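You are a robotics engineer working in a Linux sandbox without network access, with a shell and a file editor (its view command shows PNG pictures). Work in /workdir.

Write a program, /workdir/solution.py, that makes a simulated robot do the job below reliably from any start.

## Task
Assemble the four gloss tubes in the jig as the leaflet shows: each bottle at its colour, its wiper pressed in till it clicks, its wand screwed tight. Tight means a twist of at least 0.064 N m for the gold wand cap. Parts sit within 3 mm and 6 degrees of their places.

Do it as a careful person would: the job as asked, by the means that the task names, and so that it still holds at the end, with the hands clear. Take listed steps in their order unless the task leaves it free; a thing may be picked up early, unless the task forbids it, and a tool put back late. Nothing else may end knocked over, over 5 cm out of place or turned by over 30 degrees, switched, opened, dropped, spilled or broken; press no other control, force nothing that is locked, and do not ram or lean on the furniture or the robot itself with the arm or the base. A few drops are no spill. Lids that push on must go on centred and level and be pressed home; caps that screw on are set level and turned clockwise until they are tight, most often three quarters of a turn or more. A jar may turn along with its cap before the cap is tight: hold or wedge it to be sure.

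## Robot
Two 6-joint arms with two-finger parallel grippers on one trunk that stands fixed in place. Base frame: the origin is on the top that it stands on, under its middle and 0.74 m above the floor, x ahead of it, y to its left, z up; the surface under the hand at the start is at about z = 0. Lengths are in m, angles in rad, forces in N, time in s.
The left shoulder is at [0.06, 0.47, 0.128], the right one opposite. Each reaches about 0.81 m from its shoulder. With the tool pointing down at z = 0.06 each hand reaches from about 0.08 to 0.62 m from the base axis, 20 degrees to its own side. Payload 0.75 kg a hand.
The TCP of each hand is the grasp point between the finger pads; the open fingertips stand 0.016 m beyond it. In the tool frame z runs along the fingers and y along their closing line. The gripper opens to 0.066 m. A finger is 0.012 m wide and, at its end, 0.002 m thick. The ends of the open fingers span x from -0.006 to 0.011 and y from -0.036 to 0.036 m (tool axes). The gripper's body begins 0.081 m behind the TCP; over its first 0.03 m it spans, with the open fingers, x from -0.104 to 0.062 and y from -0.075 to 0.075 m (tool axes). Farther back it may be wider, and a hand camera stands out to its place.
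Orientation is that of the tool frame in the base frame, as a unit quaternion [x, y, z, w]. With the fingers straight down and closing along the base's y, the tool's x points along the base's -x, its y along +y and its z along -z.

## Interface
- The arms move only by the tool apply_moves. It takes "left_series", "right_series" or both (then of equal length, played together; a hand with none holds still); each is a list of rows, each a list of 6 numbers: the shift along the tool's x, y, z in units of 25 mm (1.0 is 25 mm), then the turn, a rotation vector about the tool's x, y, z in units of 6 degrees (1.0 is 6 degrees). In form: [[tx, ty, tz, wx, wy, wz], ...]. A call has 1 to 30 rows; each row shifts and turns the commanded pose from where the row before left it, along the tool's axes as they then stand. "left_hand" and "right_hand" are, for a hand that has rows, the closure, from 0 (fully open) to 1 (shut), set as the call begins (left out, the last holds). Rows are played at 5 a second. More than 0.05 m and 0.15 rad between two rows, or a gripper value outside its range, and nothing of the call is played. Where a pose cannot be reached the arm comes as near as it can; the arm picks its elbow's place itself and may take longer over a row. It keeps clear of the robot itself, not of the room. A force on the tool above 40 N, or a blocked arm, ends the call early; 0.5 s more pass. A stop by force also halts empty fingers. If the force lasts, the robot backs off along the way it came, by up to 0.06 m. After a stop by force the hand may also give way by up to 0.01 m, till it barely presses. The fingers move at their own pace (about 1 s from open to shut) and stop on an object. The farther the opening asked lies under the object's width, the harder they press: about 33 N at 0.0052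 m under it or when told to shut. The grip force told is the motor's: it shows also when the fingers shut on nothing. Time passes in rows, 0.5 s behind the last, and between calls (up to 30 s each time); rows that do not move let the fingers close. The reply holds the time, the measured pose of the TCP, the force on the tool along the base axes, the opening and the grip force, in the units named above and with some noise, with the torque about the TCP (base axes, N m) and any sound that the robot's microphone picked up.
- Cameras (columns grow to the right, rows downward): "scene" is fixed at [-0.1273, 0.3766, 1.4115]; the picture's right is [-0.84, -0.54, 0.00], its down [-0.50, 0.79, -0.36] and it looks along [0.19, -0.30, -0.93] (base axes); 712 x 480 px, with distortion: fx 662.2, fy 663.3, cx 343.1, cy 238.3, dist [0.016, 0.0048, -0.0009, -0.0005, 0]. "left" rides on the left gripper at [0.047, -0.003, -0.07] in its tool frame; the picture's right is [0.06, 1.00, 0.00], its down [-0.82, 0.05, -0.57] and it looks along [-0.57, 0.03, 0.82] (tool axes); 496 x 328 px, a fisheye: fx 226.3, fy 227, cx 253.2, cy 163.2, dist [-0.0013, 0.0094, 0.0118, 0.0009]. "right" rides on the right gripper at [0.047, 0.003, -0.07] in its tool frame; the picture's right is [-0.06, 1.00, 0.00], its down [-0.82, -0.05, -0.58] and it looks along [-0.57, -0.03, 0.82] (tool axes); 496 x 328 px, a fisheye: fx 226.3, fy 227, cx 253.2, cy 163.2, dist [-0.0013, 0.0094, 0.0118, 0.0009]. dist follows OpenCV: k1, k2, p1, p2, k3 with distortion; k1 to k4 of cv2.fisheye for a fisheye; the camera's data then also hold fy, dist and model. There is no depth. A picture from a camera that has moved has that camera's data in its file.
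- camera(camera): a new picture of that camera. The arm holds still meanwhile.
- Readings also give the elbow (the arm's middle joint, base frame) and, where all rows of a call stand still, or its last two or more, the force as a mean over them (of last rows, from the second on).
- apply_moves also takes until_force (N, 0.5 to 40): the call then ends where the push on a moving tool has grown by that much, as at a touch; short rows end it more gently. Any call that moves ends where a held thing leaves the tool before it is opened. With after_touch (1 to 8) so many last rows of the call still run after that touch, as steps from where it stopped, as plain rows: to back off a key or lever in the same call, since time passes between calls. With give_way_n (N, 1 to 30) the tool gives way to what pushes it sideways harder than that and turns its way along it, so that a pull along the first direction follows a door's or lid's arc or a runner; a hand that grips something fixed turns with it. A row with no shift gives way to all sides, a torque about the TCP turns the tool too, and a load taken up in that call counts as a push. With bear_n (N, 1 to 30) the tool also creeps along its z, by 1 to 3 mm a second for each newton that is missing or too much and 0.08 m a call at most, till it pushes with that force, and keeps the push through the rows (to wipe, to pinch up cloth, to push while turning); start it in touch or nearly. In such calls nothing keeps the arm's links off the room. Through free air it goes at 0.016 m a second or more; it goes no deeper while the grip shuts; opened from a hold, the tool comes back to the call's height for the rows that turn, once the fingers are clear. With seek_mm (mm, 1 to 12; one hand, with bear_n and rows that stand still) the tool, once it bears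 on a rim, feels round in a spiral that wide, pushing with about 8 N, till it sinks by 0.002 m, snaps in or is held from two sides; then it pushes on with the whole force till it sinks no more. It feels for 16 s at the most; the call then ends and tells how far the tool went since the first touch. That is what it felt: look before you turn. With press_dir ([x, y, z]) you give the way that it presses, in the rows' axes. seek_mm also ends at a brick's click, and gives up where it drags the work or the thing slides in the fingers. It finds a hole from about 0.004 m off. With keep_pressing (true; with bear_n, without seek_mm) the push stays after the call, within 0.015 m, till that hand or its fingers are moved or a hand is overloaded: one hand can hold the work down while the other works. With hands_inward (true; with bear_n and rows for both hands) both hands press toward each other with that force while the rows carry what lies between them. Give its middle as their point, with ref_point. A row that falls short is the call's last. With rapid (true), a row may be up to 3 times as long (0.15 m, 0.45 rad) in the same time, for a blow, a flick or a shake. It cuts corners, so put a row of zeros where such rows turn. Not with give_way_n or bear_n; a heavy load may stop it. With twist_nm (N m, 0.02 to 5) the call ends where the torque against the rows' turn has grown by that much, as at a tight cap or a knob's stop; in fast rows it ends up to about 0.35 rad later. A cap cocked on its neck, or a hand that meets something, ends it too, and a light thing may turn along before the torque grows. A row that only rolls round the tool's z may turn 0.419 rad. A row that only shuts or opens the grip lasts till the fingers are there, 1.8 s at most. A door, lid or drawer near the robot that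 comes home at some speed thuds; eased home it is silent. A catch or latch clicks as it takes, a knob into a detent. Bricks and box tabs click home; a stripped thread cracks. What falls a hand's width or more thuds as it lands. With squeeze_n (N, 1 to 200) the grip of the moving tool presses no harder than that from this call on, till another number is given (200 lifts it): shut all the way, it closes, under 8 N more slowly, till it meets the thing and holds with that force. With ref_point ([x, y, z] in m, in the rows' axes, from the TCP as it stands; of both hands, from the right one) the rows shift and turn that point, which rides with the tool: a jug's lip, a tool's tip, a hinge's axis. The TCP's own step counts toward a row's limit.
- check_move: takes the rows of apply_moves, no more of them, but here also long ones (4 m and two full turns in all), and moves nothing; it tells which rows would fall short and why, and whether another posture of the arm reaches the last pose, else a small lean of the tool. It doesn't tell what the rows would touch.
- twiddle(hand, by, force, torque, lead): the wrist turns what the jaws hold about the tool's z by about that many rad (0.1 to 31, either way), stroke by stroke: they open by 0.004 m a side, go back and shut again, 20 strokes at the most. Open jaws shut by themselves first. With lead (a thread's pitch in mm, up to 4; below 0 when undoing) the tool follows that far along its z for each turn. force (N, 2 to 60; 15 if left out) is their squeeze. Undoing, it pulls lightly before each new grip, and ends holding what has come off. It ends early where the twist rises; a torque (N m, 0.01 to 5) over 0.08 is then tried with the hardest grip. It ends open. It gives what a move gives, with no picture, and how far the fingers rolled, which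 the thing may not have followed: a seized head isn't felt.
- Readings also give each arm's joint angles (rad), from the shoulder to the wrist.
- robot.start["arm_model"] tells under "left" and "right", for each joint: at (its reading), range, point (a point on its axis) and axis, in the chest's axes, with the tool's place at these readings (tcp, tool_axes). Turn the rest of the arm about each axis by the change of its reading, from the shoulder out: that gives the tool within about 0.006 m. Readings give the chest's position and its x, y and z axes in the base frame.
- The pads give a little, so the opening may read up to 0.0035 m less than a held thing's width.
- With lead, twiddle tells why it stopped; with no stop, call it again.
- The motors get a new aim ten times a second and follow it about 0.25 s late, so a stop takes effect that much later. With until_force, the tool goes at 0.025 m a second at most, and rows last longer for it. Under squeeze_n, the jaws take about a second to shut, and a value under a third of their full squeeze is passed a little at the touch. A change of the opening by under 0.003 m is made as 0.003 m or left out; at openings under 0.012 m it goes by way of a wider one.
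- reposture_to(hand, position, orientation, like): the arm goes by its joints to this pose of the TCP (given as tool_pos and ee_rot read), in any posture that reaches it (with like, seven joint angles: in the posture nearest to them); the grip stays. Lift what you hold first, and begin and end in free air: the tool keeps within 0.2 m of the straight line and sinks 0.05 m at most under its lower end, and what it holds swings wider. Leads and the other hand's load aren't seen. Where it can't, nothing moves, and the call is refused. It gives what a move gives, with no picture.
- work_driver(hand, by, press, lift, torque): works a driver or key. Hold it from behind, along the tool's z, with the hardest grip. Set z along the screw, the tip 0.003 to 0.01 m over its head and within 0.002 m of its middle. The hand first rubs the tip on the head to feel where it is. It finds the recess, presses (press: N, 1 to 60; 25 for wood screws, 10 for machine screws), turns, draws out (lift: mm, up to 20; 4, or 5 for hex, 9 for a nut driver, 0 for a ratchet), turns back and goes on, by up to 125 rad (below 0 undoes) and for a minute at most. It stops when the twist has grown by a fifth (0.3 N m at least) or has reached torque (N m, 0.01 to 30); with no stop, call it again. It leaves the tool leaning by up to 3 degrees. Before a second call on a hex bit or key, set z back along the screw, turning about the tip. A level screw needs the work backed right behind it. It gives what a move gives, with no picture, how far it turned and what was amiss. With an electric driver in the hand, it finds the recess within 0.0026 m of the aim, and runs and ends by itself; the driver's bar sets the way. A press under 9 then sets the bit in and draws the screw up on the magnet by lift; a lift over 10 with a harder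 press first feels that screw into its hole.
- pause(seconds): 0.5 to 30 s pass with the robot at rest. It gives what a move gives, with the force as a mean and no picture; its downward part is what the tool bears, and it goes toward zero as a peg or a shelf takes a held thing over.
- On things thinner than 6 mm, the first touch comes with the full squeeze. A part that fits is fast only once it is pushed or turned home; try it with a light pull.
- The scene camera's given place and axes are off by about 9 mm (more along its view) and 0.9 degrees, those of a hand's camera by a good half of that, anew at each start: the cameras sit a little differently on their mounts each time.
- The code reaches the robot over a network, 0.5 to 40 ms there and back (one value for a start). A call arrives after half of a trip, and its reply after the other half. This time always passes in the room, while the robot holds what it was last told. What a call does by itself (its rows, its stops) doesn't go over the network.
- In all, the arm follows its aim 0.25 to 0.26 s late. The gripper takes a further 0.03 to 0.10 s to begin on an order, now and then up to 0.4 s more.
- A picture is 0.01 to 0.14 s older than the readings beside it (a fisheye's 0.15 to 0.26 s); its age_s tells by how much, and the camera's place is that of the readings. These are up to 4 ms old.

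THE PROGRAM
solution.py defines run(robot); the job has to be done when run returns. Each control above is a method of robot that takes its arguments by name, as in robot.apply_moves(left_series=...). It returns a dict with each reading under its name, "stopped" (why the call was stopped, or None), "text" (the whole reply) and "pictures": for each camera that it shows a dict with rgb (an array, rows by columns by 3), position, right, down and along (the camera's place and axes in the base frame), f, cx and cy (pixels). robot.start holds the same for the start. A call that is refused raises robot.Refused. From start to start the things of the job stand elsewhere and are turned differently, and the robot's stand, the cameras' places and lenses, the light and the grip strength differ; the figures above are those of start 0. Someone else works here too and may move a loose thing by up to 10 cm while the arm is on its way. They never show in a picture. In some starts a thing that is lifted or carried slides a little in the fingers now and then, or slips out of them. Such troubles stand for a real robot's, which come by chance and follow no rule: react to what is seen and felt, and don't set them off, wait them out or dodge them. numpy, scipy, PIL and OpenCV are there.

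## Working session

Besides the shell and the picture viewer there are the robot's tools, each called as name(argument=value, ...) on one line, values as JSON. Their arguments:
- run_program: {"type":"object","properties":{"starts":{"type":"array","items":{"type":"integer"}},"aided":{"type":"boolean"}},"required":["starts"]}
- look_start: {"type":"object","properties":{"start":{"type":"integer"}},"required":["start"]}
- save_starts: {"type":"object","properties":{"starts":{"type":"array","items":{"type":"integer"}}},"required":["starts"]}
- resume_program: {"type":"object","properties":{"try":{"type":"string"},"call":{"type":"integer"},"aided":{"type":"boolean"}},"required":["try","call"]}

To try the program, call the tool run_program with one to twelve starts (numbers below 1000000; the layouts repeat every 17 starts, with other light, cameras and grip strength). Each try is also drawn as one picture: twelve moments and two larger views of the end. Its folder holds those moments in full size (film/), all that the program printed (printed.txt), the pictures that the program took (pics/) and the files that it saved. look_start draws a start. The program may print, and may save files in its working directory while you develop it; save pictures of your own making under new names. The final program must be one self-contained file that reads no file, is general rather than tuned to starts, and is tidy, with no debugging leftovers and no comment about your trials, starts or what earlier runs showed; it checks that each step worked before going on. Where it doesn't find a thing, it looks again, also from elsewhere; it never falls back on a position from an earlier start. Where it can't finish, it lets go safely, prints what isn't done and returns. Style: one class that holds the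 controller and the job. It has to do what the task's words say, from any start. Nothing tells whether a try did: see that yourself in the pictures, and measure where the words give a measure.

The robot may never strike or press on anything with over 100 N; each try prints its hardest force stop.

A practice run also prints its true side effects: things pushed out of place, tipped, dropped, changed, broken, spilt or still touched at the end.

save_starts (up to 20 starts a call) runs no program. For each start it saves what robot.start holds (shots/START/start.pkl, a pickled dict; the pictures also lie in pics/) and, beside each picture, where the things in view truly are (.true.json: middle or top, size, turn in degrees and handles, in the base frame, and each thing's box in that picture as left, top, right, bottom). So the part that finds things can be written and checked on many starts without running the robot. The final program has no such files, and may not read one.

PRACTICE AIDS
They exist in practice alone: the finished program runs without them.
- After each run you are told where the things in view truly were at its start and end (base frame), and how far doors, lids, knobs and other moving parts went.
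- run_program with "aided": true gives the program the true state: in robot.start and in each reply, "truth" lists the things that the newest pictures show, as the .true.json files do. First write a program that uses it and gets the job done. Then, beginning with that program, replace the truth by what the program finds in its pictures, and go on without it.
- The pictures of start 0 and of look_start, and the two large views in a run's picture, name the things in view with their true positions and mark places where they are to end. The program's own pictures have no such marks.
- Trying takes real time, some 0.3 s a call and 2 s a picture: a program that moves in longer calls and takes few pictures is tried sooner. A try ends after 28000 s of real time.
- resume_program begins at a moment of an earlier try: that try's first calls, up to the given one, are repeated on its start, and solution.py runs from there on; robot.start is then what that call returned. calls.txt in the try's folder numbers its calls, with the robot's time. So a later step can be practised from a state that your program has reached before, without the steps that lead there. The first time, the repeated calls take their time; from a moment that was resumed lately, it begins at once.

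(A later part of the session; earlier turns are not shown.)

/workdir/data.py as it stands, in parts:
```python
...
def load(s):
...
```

```bash
cd /workdir && awk '$1>=558 && $1<=568' runs/016_start41/dev.txt | sed -E 's/ +/ /g' | cut -c1-130; echo; awk '$1>=660 && $1<=667' runs/015_start3/dev.txt | sed -E 's/ +/ /g' | cut -c1-130; cat > b5.py <<'E'
import glob,pickle,numpy as np
from numpy.linalg import norm
out=[]
for d in sorted(glob.glob('runs/018_start*')+glob.glob('runs/020_start*')):
    log=pickle.load(open(d+'/log.pkl','rb')); L=[l.split() for l in open(d+'/dev.txt') if len(l.split())>3]
    for i,e in enumerate(log):
        if e[0]=='apply_moves':
            h='left' if 'left_series' in e[1] else 'right'; F=np.array(e[2][h+'_ft_force'])
            if norm(F)>22:
                ctx=[l[3] for l in L if int(l[0])<i and l[3] in('take','put_down','press','screw','lower')]
                out.append((round(norm(F)),d[5:],i,ctx[-1] if ctx else '',F.round().tolist()))
out.sort(reverse=True)
import collections; print(collections.Counter(o[3] for o in out))
for o in out[:14]: print(o)
print([o for o in out if o[3]!='press'][:14])
E
python b5.py
```

```text
 558 750 199 see_again wand True err [ 4.3 0.9 -0.2] tilt 90/90 sh 0.75/113 last 0.73/115 n9
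 559 752 199 settle [-1.1 -0.3 -0.4 -0. 0.5 -0.5] 
 561 753 199 see_again wand True err [ 2.1 1.4 -3.9] tilt 91/90 sh 0.81/135 last 0.80/135 n9
 562 754 199 settle [-0.5 0.6 0.6 -0.1 0.4 -0.2] 
 563 755 199 push True [-0.3 0.9 -4.1] F [-5.7 -7. 23.7]
 565 756 199 # stopped in row 1 (right hand): the force on the tool passed its limit at 43 N (the readings are from after the stop
 565 756 199 settle [-0.5 0.7 -4.3 -0.5 0.5 0.4] 
 567 758 199 fingers 0 -> 20.7 
 568 760 199 put_down right

 660 796 158 push True [ -1.9 -3.6 -17.9] F [ 0.4 1.8 22.7]
 661 797 158 push True [ -2.3 -4.2 -21.9] F [-0.1 -1.4 26.3]
 662 798 158 push True [ -2.4 -4.6 -26. ] F [-0.8 -1.2 30.1]
 663 799 158 push True [ -2.6 -5.2 -30. ] F [-0.5 -1.7 34.2]
 664 799 158 push True [ -2.6 -5.4 -34.1] F [-0.2 -3.2 37.9]
 665 800 158 # stopped in row 1 (right hand): the force on the tool passed its limit at 43 N (the readings are from after the stop
 665 800 158 push False [ -2.6 -5. -38.7] F [-2.2 -3.9 5.2]
 666 802 158 !! press the purple tube's wiper didn't click shares 
 666 802 158 !! advance the purple tube's wiper didn't click shares 
 666 802 158 recover
 666 802 158 advance purple
 666 802 158 press purple
Counter({'press': 7, 'take': 2, 'lower': 1})
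(30, '018_start62', 425, 'press', [-3.0, 2.0, 30.0])
(28, '020_start79', 541, 'take', [-2.0, -7.0, 27.0])
(24, '018_start67', 521, 'press', [-1.0, 3.0, 24.0])
(24, '018_start67', 219, 'lower', [-4.0, 3.0, 23.0])
(23, '020_start81', 444, 'press', [0.0, 2.0, 23.0])
(23, '020_start79', 540, 'take', [-4.0, -2.0, 22.0])
(23, '020_start79', 436, 'press', [-0.0, 2.0, 23.0])
(22, '020_start84', 440, 'press', [1.0, 2.0, 22.0])
(22, '020_start73', 510, 'press', [-1.0, -0.0, 22.0])
(22, '018_start69', 429, 'press', [-4.0, 4.0, 22.0])
[(28, '020_start79', 541, 'take', [-2.0, -7.0, 27.0]), (24, '018_start67', 219, 'lower', [-4.0, 3.0, 23.0]), (23, '020_start79', 540, 'take', [-4.0, -2.0, 22.0])]
```

```bash
cd /workdir && grep -n "take wand" runs/020_start79/dev.txt | sed -E 's/ +/ /g'; awk '$1>=525 && $1<=546' runs/020_start79/dev.txt | sed -E 's/ +/ /g' | cut -c1-150; python - <<'E'
import pickle
log=pickle.load(open('runs/020_start79/log.pkl','rb')); last=None
for i,e in enumerate(log):
    T=e[2].get('truth') if e[0]=='camera' else None
    for t in T or []:
        if 'plug' in t['name'] and abs(t['centre'][0]-.321)<.01 and t['centre'][1]<0:
            k=(t['centre'],t['yaw'])
            if k!=last: print(i,k); last=k
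E
```

```text
246: 437 584 227 take wand@[ 94. 156. 11.] left a70 h16 o38 lean19 side-0 c2.5
274: 480 647 251 take wand@[ 355. -271. 11.] right a61 h16 o29 lean29 side0 c3.5
303: 529 719 274 take wand@[ 190. -350. 11.] right a70 h16 o29 lean25 side-15 c4.9
331: 575 784 302 take wand@[ 64. -104. 11.] right a100 h16 o36 lean11 side0 c2.8
345: 594 826 312 take wand@[280. 28. 11.] left a61 h16 o29 lean29 side0 c2.3
 526 716 265 fingers 38 -> 37.7 
 529 719 268 see_tube orange err [3. 1.4 0. ] tilt 0/0 yaw 0.6 sh 0.72/323 last 0.68/98 n11
 529 719 268 seated orange 4 True sh 0.66/80 last 0.66/80 n1
 529 719 268 advance red
 529 719 268 fetch wand
 529 719 274 take wand@[ 190. -350. 11.] right a70 h16 o29 lean25 side-15 c4.9
 532 732 274 see_again wand True err [5.3 0.6 0.8] tilt 89/88 sh 0.91/147 last 0.91/147 n9
 533 734 275 settle [-1. -0.8 -1.3 -0.4 0.4 0.7] 
 535 735 276 see_again wand True err [5.7 1.1 1. ] tilt 90/88 sh 0.74/141 last 0.73/141 n9
 538 738 276 settle [ 0.6 0.5 0.7 0.1 0.4 -0.3] 
 539 739 276 push True [-1.7 0.8 -1.8] F [-3.8 -0.3 13. ]
 541 740 276 settle [-1.7 0.1 -1.3 -0.4 0.6 0. ] 
 543 742 276 fingers 0 -> 21.0 
8 ([0.321, -0.407, 0.007], 0.0)
532 ([0.321, -0.409, 0.007], 5.0)
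```

```bash
cd /workdir && md5sum solution.py sol_019.py && ls && wc -l src/*.py && grep -n "def screw" -A 110 src/70_job.py
```

```text
5e1280d6ba8146dd22697fad99c9dcff  solution.py
5e1280d6ba8146dd22697fad99c9dcff  sol_019.py
a1.py
a2.py
a3.py
a4.py
a5.py
a6.py
a7.py
a8.py
an1.py
an2.py
an3.py
an4.py
b1.py
b2.py
b3.py
b4.py
b5.py
build.sh
calib.pkl
cam.py
chk.py
core.py
ctl.py
data.py
dev.py
dev_old.py
e2.py
e3.py
e4.py
e_1.py
e_2.py
e_3.py
e_4.py
ed.py
explib.py
fake.py
finger.pkl
fingerfit.py
fk2.py
j0.py
j1.py
jigfit.py
kin.py
lg.sh
mem.txt
mk.sh
p1.py
p2.py
p3.py
pics
rp.py
runs
s1.py
shots
sol_019.py
solution.py
src
src_014
src_015
src_016
src_017
src_018
src_old
src_pretidy
start0
t1.py
t10.py
t11.py
t12.py
t13.py
t14.py
t15.py
t2.py
t3.py
t4.py
t5.py
t6.py
t7.py
t8.py
t9.py
truth.py
tw.pkl
u1.py
u2.py
u3.py
u4.py
u5.py
u6.py
u7.py
u8.py
util.py
v1.py
v2.py
v3.py
v4.py
v5.py
v6.py
v7.py
v8.py
v9.py
viz
vz.py
w1.py
w2.py
w3.py
w4.py
w5.py
w6.py
w7.py
x1.py
x10.py
x11.py
x12.py
x2.py
x3.py
x4.py
x5.py
x6.py
x7.py
x8.py
x9.py
y1.py
y10.py
y11.py
y12.py
y13.py
y14.py
y2.py
y3.py
y4.py
y5.py
y6.py
y7.py
y8.py
y9.py
z1.py
z10.py
z11.py
z12.py
z2.py
z3.py
z4.py
z5.py
z6.py
z7.py
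z8.py
z9.py
   24 src/00_head.py
  174 src/10_geom.py
  228 src/20_world.py
  293 src/30_vision.py
  350 src/50_motion.py
  301 src/60_seeing.py
  401 src/70_job.py
 1771 total
278:    def screw(self, colour):
279-        """Turns a wand's cap clockwise, stroke by stroke, until the twist shows that it is tight."""
280-        opening, axis = 37 * MM, np.zeros(3)
281-        hand, tool = self.come_down_on(colour, seat_height(colour, WAND_IN) + CAP_TOP - MM, axis, opening)
282-        first, last = self.free_roll(hand, tool, opening)
283-        self.go_over(hand, tool, 0, axis)
284-        begin, turned, tight, friction = self.joints(hand)[5], 0.0, False, []
285-
286-        def angle():
287-            return SIDE[hand] * (begin - self.joints(hand)[5])
288-
289-        def on_cap():
290-            return 17 * MM < self.opening(hand) < 24 * MM
291-
292-        while not tight and turned < 7 * np.pi and last - first > 0.8:
293-            self.fingers(hand, opening)
294-            self.roll(hand, first - angle())
295-            for _ in range(2):
296-                self.roll(hand, 0.05)
297-                friction.append(self.twist(hand))
298-            sunk = min(turned, 4 * np.pi) * LEAD
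299-            self.settle(hand, tool @ pose(sunk * UP, turn(Z, angle())), axis, (MM, 1.5 * MM), 3)
300-            self.fingers(hand, 0, squeeze_n=22 + 4 * min(self.tries, 4))  # they slip before the thread can strip
301-            twists = np.zeros(5)
302-            while not tight and angle() < last - 0.1 and on_cap():
303-                step = 0.1 if twists[-2:].max() > TIGHT_TWIST else min(last - angle(), 0.33)
304-                self.roll(hand, step, step * LEAD)
305-                turned += step
306-                twists = np.r_[twists[1:], self.twist(hand) - np.mean(friction)]
307-                tight = twists.min() > TIGHT_TWIST and twists.mean() > 1.6 * TIGHT_TWIST
308-            if not on_cap():
309-                break
310-        if tight and turned < 2 * np.pi and not self.tries:  # so soon, it may sit cocked: take the stroke back
311-            self.roll(hand, first - angle(), (first - angle()) * LEAD)
312-            tight = False
313-        self.fingers(hand, opening)
314-        self.rise(hand, 45 * MM)
315-        if not tight:
316-            raise Setback("the %s tube's cap didn't come tight" % colour)
317-        self.set_stage(colour, TIGHT)
318-        if not self.cap_is_down(self.look(hand), colour):
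319-            self.set_stage(colour, WAND_IN)
320-            raise Setback("the %s tube's cap isn't down" % colour)
321-
322-    # ------------------------------------------------------------ the whole job
323-
324-    def prepare(self):
325-        """Calibrates, and finds the furniture and the parts."""
326-        for hand in sorted(SIDE, key=lambda hand: -abs(self.tool(hand)[1, 3])):
327-            self.park(hand)
328-        self.calibrate(0.03 * bool(self.tries))
329-        self.hints = self.take_stock(self.views)
330-        if not all(thing.seen for thing in self.things if thing.kind in FURNITURE):
331-            self.look_everywhere()
332-        leaflet = self.things[FURNITURE.index("leaflet")]
333-        back = leaflet.pose[0, 3] + 0.14 if leaflet.seen else self.jig.pose[0, 3] + 0.4
334-        self.fixtures = [*FIXTURES, wall(back / MM)]  # nothing behind the leaflet is known to be free
335-
336-    def advance(self, colour):
337-        """Works on a tube until it is at its next stage."""
338-        stage = self.stages[colour]
339-        self.follow_hints()
340-        self.note_clutter()
341-        if not self.jig.seen:
342-            self.look_everywhere()
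343-        if not self.jig.seen:
344-            raise Setback("the jig is not in sight")
345-        if stage in (WIPER_IN, WAND_IN):
346-            self.empty_hands()
347-            (self.press if stage == WIPER_IN else self.screw)(colour)
348-        for _ in range(5):
349-            if self.stages[colour] == stage:
350-                self.insert(colour)
351-
352-    def empty_hands(self):
353-        for hand, arm in self.arms.items():
354-            if arm.held:
355-                self.put_down(hand)
356-
357-    def recover(self):
358-        """After a setback: notes what has slipped from the fingers, and lifts the hands away from the work."""
359-        for hand, arm in self.arms.items():
360-            if arm.held:
361-                with contextlib.suppress(Setback):
362-                    self.feel_held(hand)
363-            lowest = place(self.tool(hand), [PAD, self.tip(hand)] if arm.held else [PAD])[:, 2].min()
364-            if lowest < 0.12:
365-                self.rise(hand, 0.125 - lowest)
366-
367-    def attempt(self, step, *arguments):
368-        """Runs a step, and tells whether it went without a setback."""
369-        try:
370-            step(*arguments)
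371-            return True
372-        except (Setback, self.robot.Refused) as setback:
373-            print("Setback:", setback)
374-        with contextlib.suppress(Setback, self.robot.Refused):
375-            self.recover()
376-        return False
377-
378-    def run(self):
379-        """Takes all the tubes through one stage after the other, as the leaflet does."""
380-        ready, failures = False, collections.Counter()
381-        while not ready and self.tries < 3:
382-            ready = self.attempt(self.prepare)
383-            self.tries += 1
384-        while ready:
385-            pending = [(colour, stage) for colour, stage in self.stages.items()
386-                       if stage < TIGHT and failures[colour, stage] < PATIENCE]
387-            if not pending:
388-                break
```

```bash
cd /workdir && cat src/00_head.py src/70_job.py | sed -n 1,302p; sed -n 388,401p src/70_job.py
```

```text
"""Assembles four lip-gloss tubes in a jig: bottles, then wipers, then wands.

Lengths are in metres and angles in radians. A pose is a 4 x 4 matrix in the base frame.
A part's z axis points the way that is up in the finished tube.
"""
import collections
import contextlib
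import itertools
import re
from types import SimpleNamespace as Record

import cv2
import numpy as np
from numpy.linalg import inv, norm
from scipy.ndimage import gaussian_filter, maximum_filter
from scipy.optimize import least_squares
from scipy.spatial.transform import Rotation

MM = 0.001
DEG = np.pi / 180
MM_DEG = np.array([MM] * 3 + [DEG] * 3)  # units of a shift and a turn
UP = np.array([0.0, 0.0, 1.0])
X, Y, Z = 0, 1, 2


    # ------------------------------------------------------------ handling

    def foot(self, colour):
        return self.jig.pose @ pose(POCKETS[colour])

    def set_stage(self, colour, stage):
        self.stages[colour] = stage
        self.jig.pieces = SHAPES["jig"] + [piece for colour, stage in self.stages.items()
                                           for piece in moved(assembled(parts_of(colour, stage)), POCKETS[colour])]

    def tip(self, hand):
        """The end of the held part that goes in first, in the tool frame."""
        held = self.arms[hand].held
        return spot(held.grip, HANDLING[held.kind].foot * UP)

    def go_over(self, hand, T, rise, point=PAD, **options):
        """Brings the tool exactly over T: first across, then down."""
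        T = raised(T, rise)
        drop = max(self.tool(hand)[2, 3] - T[2, 3], 0)
        if np.abs(self.posture(hand, T) - self.joints(hand)).max() > 0.5:
            self.travel(hand, self.posture(hand, raised(T, drop)))
        if not self.glide(hand, *raised(T, [drop, 0] if drop > 25 * MM else [0])):
            raise Setback("the %s arm was stopped" % hand)
        self.settle(hand, T, point, **options)

    def rise(self, hand, height):
        """Lifts the tool straight up, as far as the arm reaches."""
        postures = self.posture(hand, raised(self.tool(hand), np.linspace(0, height, int(height / (20 * MM)) + 2)))
        limit = min(joint_room(postures[0]), 0) - 0.08
        reachable = list(itertools.takewhile(lambda q: joint_room(q) > limit, postures[1:]))
        self.follow(hand, reachable or postures[:1], learn=False)

    def take(self, part, grasp):
        """Picks a part up, looking at it twice on the way down."""
        hand, way = grasp.hand, HANDLING[part.kind]
        self.park(OTHER[hand])
        self.travel(hand, grasp.top, grasp.hold.opening)
        view = self.look(hand)
        if not self.see_again(view, part):
            self.lose(part)
        self.see_surroundings(view, part)
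        takes = self.choices(hand, part.kind, part.pose, LIFT, ignore=part, stay=2)
        grasp = self.best_grasp(hand, part.kind, takes, grasp.leaves)
        if np.isinf(grasp.cost):
            raise Setback("there is no room to take the %s" % NAMES[part.kind])
        if abs(grasp.hold.opening - self.opening(hand)) > 3 * MM:
            self.fingers(hand, grasp.hold.opening)
        relative = inv(part.pose) @ grasp.tool
        aside = self.sidestep(hand, grasp.tool, np.linspace(way.clear, LIFT[-1], 5), grasp.hold.opening, part)
        self.go_over(hand, aside @ grasp.tool, way.clear + 3 * MM, slack=(1.5 * MM, 2 * MM))
        if not self.see_again(self.look(hand), part, (-2.5 * MM, 0, 2.5 * MM)):
            self.lose(part)
        caught = part.kind == "wiper" and middle(part.kind, part.pose)[2] > 79 * MM
        tool = raised(part.pose @ relative, 1.5 * MM * caught)  # the fingers must not take the bottle's neck along
        self.go_over(hand, tool, way.clear)
        arrived, short = self.glide(hand, tool, learn=False), -self.miss(hand, tool)[2]
        if not arrived or short > 5 * MM:
            raise Setback("the fingers met something beside the %s" % NAMES[part.kind])
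        self.settle(hand, raised(tool, short * (short > 2.5 * MM)), slack=(MM, 1.2 * MM), tries=2)
        self.relax(hand)
        self.fingers(hand, 0, squeeze_n=way.squeeze)
        width = self.opening(hand) + 0.85 * MM  # the pads give a little
        if abs(width - grasp.hold.width) > (2.05 + 0.8 * min(self.tries, 3)) * MM:
            self.fingers(hand, grasp.hold.opening)
            self.lose(part, "is not between the fingers")
        offset = self.miss(hand, part.pose @ relative, grasp.hold.point)[:3] @ tool[:3, :3]
        offset[Y] = 0  # the fingers centre it between them
        self.things = [thing for thing in self.things if thing is not part]
        self.arms[hand].held, part.hold, part.grip = part, grasp.hold, pose(offset) @ inv(grasp.hold.tool)
        part.doubts = int(caught)  # its tilt isn't known well enough to put it straight back
        self.rise(hand, LIFT[-1])
        self.feel_held(hand)

    def best_release(self, hand, places, rises, stay=0.1):
        """The best tool pose for leaving the held part in one of some poses, or None."""
        held = self.arms[hand].held
        if not places:
            return None
        tools = np.concatenate([T @ yaws(HANDLING[held.kind].step) @ inv(held.grip) for T in places])
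        cost = self.approaches(hand, tools, rises, (held.hold.opening, held.hold.width), stay=stay).cost
        cost += 3 * norm(tools[:, :3, 3] - self.tool(hand)[:3, 3], axis=1)
        return tools[np.argmin(cost)] if np.isfinite(cost.min()) else None

    def let_go(self, hand, rise):
        arm = self.arms[hand]
        self.relax(hand)
        self.feel_held(hand)
        self.fingers(hand, arm.held.hold.opening)
        part, arm.held = arm.held, None
        self.rise(hand, rise)
        return part

    def put_down(self, hand, places=None):
        """Sets the held part on the bare mat: in a way that it can rest in, or else as near to upright as it goes."""
        held, near = self.arms[hand].held, self.tool(hand)[:3, 3] * [1, 1, 0]
        tool = self.best_release(hand, places or self.resting_places(held.kind, near), LIFT)
        steady = tool is not None
        for T in sorted(pose(R=turn(Y, np.array([-35, 0, 35]) * DEG) @ TOOL_DOWN) @ held.grip, key=lambda T: -T[2, 2]):
            if tool is None:
                lowest = min(place(T, piece.edges[:, 0])[:, 2].min() for piece in held.pieces)
                places = self.resting_places(held.kind, near, yaws(90) @ raised(T, -lowest))
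                tool = self.best_release(hand, places, LIFT)
        if tool is None:
            raise Setback("there is no place to set the %s down" % NAMES[held.kind])
        self.park(OTHER[hand])
        self.travel(hand, self.posture(hand, raised(tool, LIFT[-1])))
        T = tool @ held.grip
        self.see_in_hand(self.look(hand), before_mat=True)
        tool = T @ inv(held.grip)
        self.go_over(hand, tool, 10 * MM)
        self.glide(hand, raised(tool, -1.5 * MM), step=4 * MM, learn=False)
        self.let_go(hand, LIFT[-1])
        held.pose = T
        self.things.append(held)
        if held.doubts or not steady:  # see how it has come to rest
            held.seen = False
            self.hints.append((held.kind, middle(held.kind, T)))
            self.follow_hints()
        held.doubts = 0

    def clear_out(self, parts):
        """Moves one of some parts that lie awkwardly, or else a part that hems them in, to the open mat."""
        centres = np.array([middle(part.kind, part.pose) for part in parts])
        loose = [thing for thing in self.things if thing.seen and thing.kind not in FURNITURE
                 and distance(centres, thing.pieces, thing.pose).min() < 45 * MM]
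        grasps = [(part, self.best_grasp(hand, part.kind, self.choices(hand, part.kind, part.pose, LIFT, ignore=part)))
                  for part in loose for hand in SIDE]
        part, grasp = min(grasps, key=lambda pair: pair[1].cost + pair[0].doubts + 6 * (pair[0].kind != parts[0].kind))
        if np.isinf(grasp.cost):
            for part in parts:
                part.seen = False
            raise Setback("no %s can be taken where it lies" % NAMES[parts[0].kind])
        self.take(part, grasp)
        self.put_down(grasp.hand)

    def fetch(self, kind, seat, rises):
        """Gets a part of a kind into a hand so that it can go to its seat, by way of the mat if it must."""
        if not any(thing.kind == kind and thing.seen for thing in self.things):
            self.look_everywhere()
            self.follow_hints()
        parts = [thing for thing in self.things if thing.kind == kind and thing.seen]
        if not parts:
            raise Setback("no %s is in sight" % NAMES[kind])
        caught = next((part for part in parts if norm(middle(kind, part.pose) - seat[:3, 3]) < 20 * MM), None)
        parts = [caught] if caught else parts
        leaves = {hand: self.choices(hand, kind, seat, rises, ignore=caught) for hand in SIDE}
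        if all(np.isinf(leave.cost).all() for hand in SIDE for leave in leaves[hand]):
            raise Setback("no hand can bring a %s to its place" % NAMES[kind])
        takes = [(part, hand, self.choices(hand, kind, part.pose, LIFT, ignore=part))
                 for part in parts for hand in SIDE]
        part, grasp = min(((part, self.best_grasp(hand, kind, take, leaves[hand])) for part, hand, take in takes),
                          key=lambda pair: pair[1].cost + pair[0].doubts)
        cost, relay = grasp.cost, None
        for T in self.resting_places(kind, (middle(kind, part.pose) + seat[:3, 3]) * [0.5, 0.5, 0]) if cost > 7 else []:
            halfway = {hand: self.choices(hand, kind, T, LIFT) for hand in SIDE}
            onward = min(self.best_grasp(hand, kind, halfway[hand], leaves[hand]).cost for hand in SIDE)
            for other, hand, take in takes if onward < 5 else []:
                first = self.best_grasp(hand, kind, take, halfway[hand])
                if first.cost + onward < cost + (0 if relay is not None else 3):
                    cost, part, grasp, relay = first.cost + onward, other, first, T
            if relay is not None and cost < 8:
                break
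        if np.isinf(cost):
            self.clear_out(parts)
            return
        self.take(part, grasp)
        if relay is not None:
            self.put_down(grasp.hand, [relay])

    def lower(self, hand, tool, way):
        """Feels the held part down to its seat; where it lands on the rim, it tries a little to each side."""
        tip, ahead = self.tip(hand), unit(tool[:3, 0] * [1, 1, 0])
        for shift in [0 * UP, *(2.5 * MM * turn(Z, np.array([0, 180, 60, 240, 120, 300]) * DEG) @ ahead)]:
            T = pose(shift) @ tool
            self.go_over(hand, T, way.entry + 7 * MM, tip)
            self.go_over(hand, T, way.entry + 2 * MM, tip, slack=(1.1 * MM, 2 * MM), tries=3)
            for rise in way.way_in:
                moving = self.glide(hand, raised(T, rise), step=6 * MM, learn=False)
                self.feel_held(hand)
                height = -self.miss(hand, T, tip)[2]
                if not moving or height > rise + 3.5 * MM:
                    break
            if height < way.home:
                return True
            self.rise(hand, way.entry + 7 * MM - height)
        return False

    def insert(self, colour):
        """Takes a tube to its next stage by putting in its bottle, its wiper or its wand."""
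        stage = self.stages[colour] + 1
        kind, height = parts_of(colour, stage)[-1]
        way, seat = HANDLING[kind], raised(self.foot(colour), height)
        rises = np.linspace(way.way_in[-1] + 7 * MM, way.entry + 45 * MM, 5)
        for hand, arm in self.arms.items():
            held = arm.held
            if held and (held.kind != kind or held.doubts or self.best_release(hand, [seat], rises) is None):
                self.put_down(hand)
        hand = next((hand for hand, arm in self.arms.items() if arm.held), None)
        if hand is None:
            self.fetch(kind, seat, rises)
            return
        held = self.arms[hand].held
        self.park(OTHER[hand])

        def release(stay):
            tool = self.best_release(hand, [seat], rises, stay)
            if tool is None:
                held.doubts += 1
                raise Setback("the %s has slid in the fingers" % NAMES[kind])
            return tool

        if kind == "wand" or self.tries:  # a wand's white stem hardly shows against the jig
            self.travel(hand, self.before_mat(hand, raised(release(0.1), rises[-1])))
            if not self.see_in_hand(self.look(hand), before_mat=True):
                held.doubts += 1
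                raise Setback("the %s doesn't show clearly in the fingers" % NAMES[kind])
        self.travel(hand, self.posture(hand, raised(release(0.1), rises[-1])))
        for looks in range(4):
            view = self.look(hand)
            if not self.see_in_hand(view) and not self.tries:
                raise Setback("the %s may have slid in the fingers" % NAMES[kind])
            seat = self.see_tube(view, colour) @ pose(height * UP)
            tool, tip = release(3), self.tip(hand)
            if looks and norm(self.miss(hand, tool, tip)[:2]) < 3 * MM:
                break
            self.go_over(hand, tool, way.entry + 10 * MM, tip, slack=(1.5 * MM, 2 * MM))
        clicks = self.clicks
        if not self.lower(hand, tool, way):
            held.doubts += 1
            raise Setback("the %s doesn't go in" % NAMES[kind])
        self.let_go(hand, way.clear + 20 * MM)
        self.set_stage(colour, WIPER_HOME if kind == "wiper" and self.clicks > clicks else stage)
        self.check_tube(self.look(hand), colour)

    def come_down_on(self, colour, height, point, opening):
        """Brings the better placed hand over a tube. Gives the hand, and its pose with a point of it at a height."""
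        def options(foot):
            return foot @ pose(height * UP) @ yaws(15) @ pose(R=TOOL_DOWN) @ pose(-point)

        rises = np.array([4, 10, 40]) * MM
        hand, ways = min(((hand, self.approaches(hand, options(self.foot(colour)), rises, opening)) for hand in SIDE),
                         key=lambda pair: pair[1].cost.min())
        if np.isinf(ways.cost.min()):
            raise Setback("no hand gets straight over the %s tube" % colour)
        i = np.argmin(ways.cost + self.random.uniform(0, self.tries, len(ways.cost)))
        self.park(OTHER[hand])
        self.travel(hand, ways.tops[i], 40 * MM)
        foot = self.check_tube(self.look(hand), colour)
        self.go_over(hand, options(foot)[i], 20 * MM, point, slack=(1.5 * MM, 2 * MM))
        return hand, options(self.see_tube(self.look(hand), colour))[i]

    def press(self, colour):
        """Pushes a wiper's flange down with both fingertips until it clicks."""
        hand, tool = self.come_down_on(colour, seat_height(colour, WIPER_IN) + WIPER_TOP, PAD, 10 * MM)
        self.fingers(hand, 9.5 * MM)
        self.go_over(hand, tool, 5 * MM)
        clicks = self.clicks
        for depth in np.array([0, 6, 11, 15, 19, 23, 27, 31]) * MM:
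            if not self.glide(hand, raised(tool, -depth), step=1, learn=False) or self.clicks > clicks:
                break
        self.rise(hand, 40 * MM)
        if self.clicks == clicks:
            raise Setback("the %s tube's wiper didn't click" % colour)
        self.set_stage(colour, WIPER_HOME)

    def twist(self, hand):
        """The torque that resists a clockwise turn of the hand."""
        return self.reading[hand + "_moment"][2]

    def free_roll(self, hand, tool, opening):
        """The angles between which the hand can roll about a pose without touching anything."""
        rolls = np.arange(-2.8, 2.81, 0.1) + SIDE[hand] * self.posture(hand, tool)[5]
        blocked = self.clearance(hand, self.posture(hand, tool @ pose(R=turn(Z, rolls))), opening) <= MM
        return (rolls[blocked & (rolls < 0)].max(initial=rolls[0] - 0.1) + 0.1,
                rolls[blocked & (rolls > 0)].min(initial=rolls[-1] + 0.1) - 0.1)

    def screw(self, colour):
                break
            colour, stage = min(pending, key=lambda step: (step[1], failures[step] // 3))
            self.tries = failures[colour, stage]
            self.attempt(self.advance, colour)
            failures[colour, stage] += self.stages[colour] <= stage
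        self.attempt(self.empty_hands)
        for hand in SIDE:
            self.attempt(self.park, hand)
        for colour, stage in self.stages.items():
            print("The %s tube is %s." % (colour, "finished" if stage == TIGHT else "not finished: " + TO_DO[stage]))


def run(robot):
    GlossTubeJob(robot).run()
```

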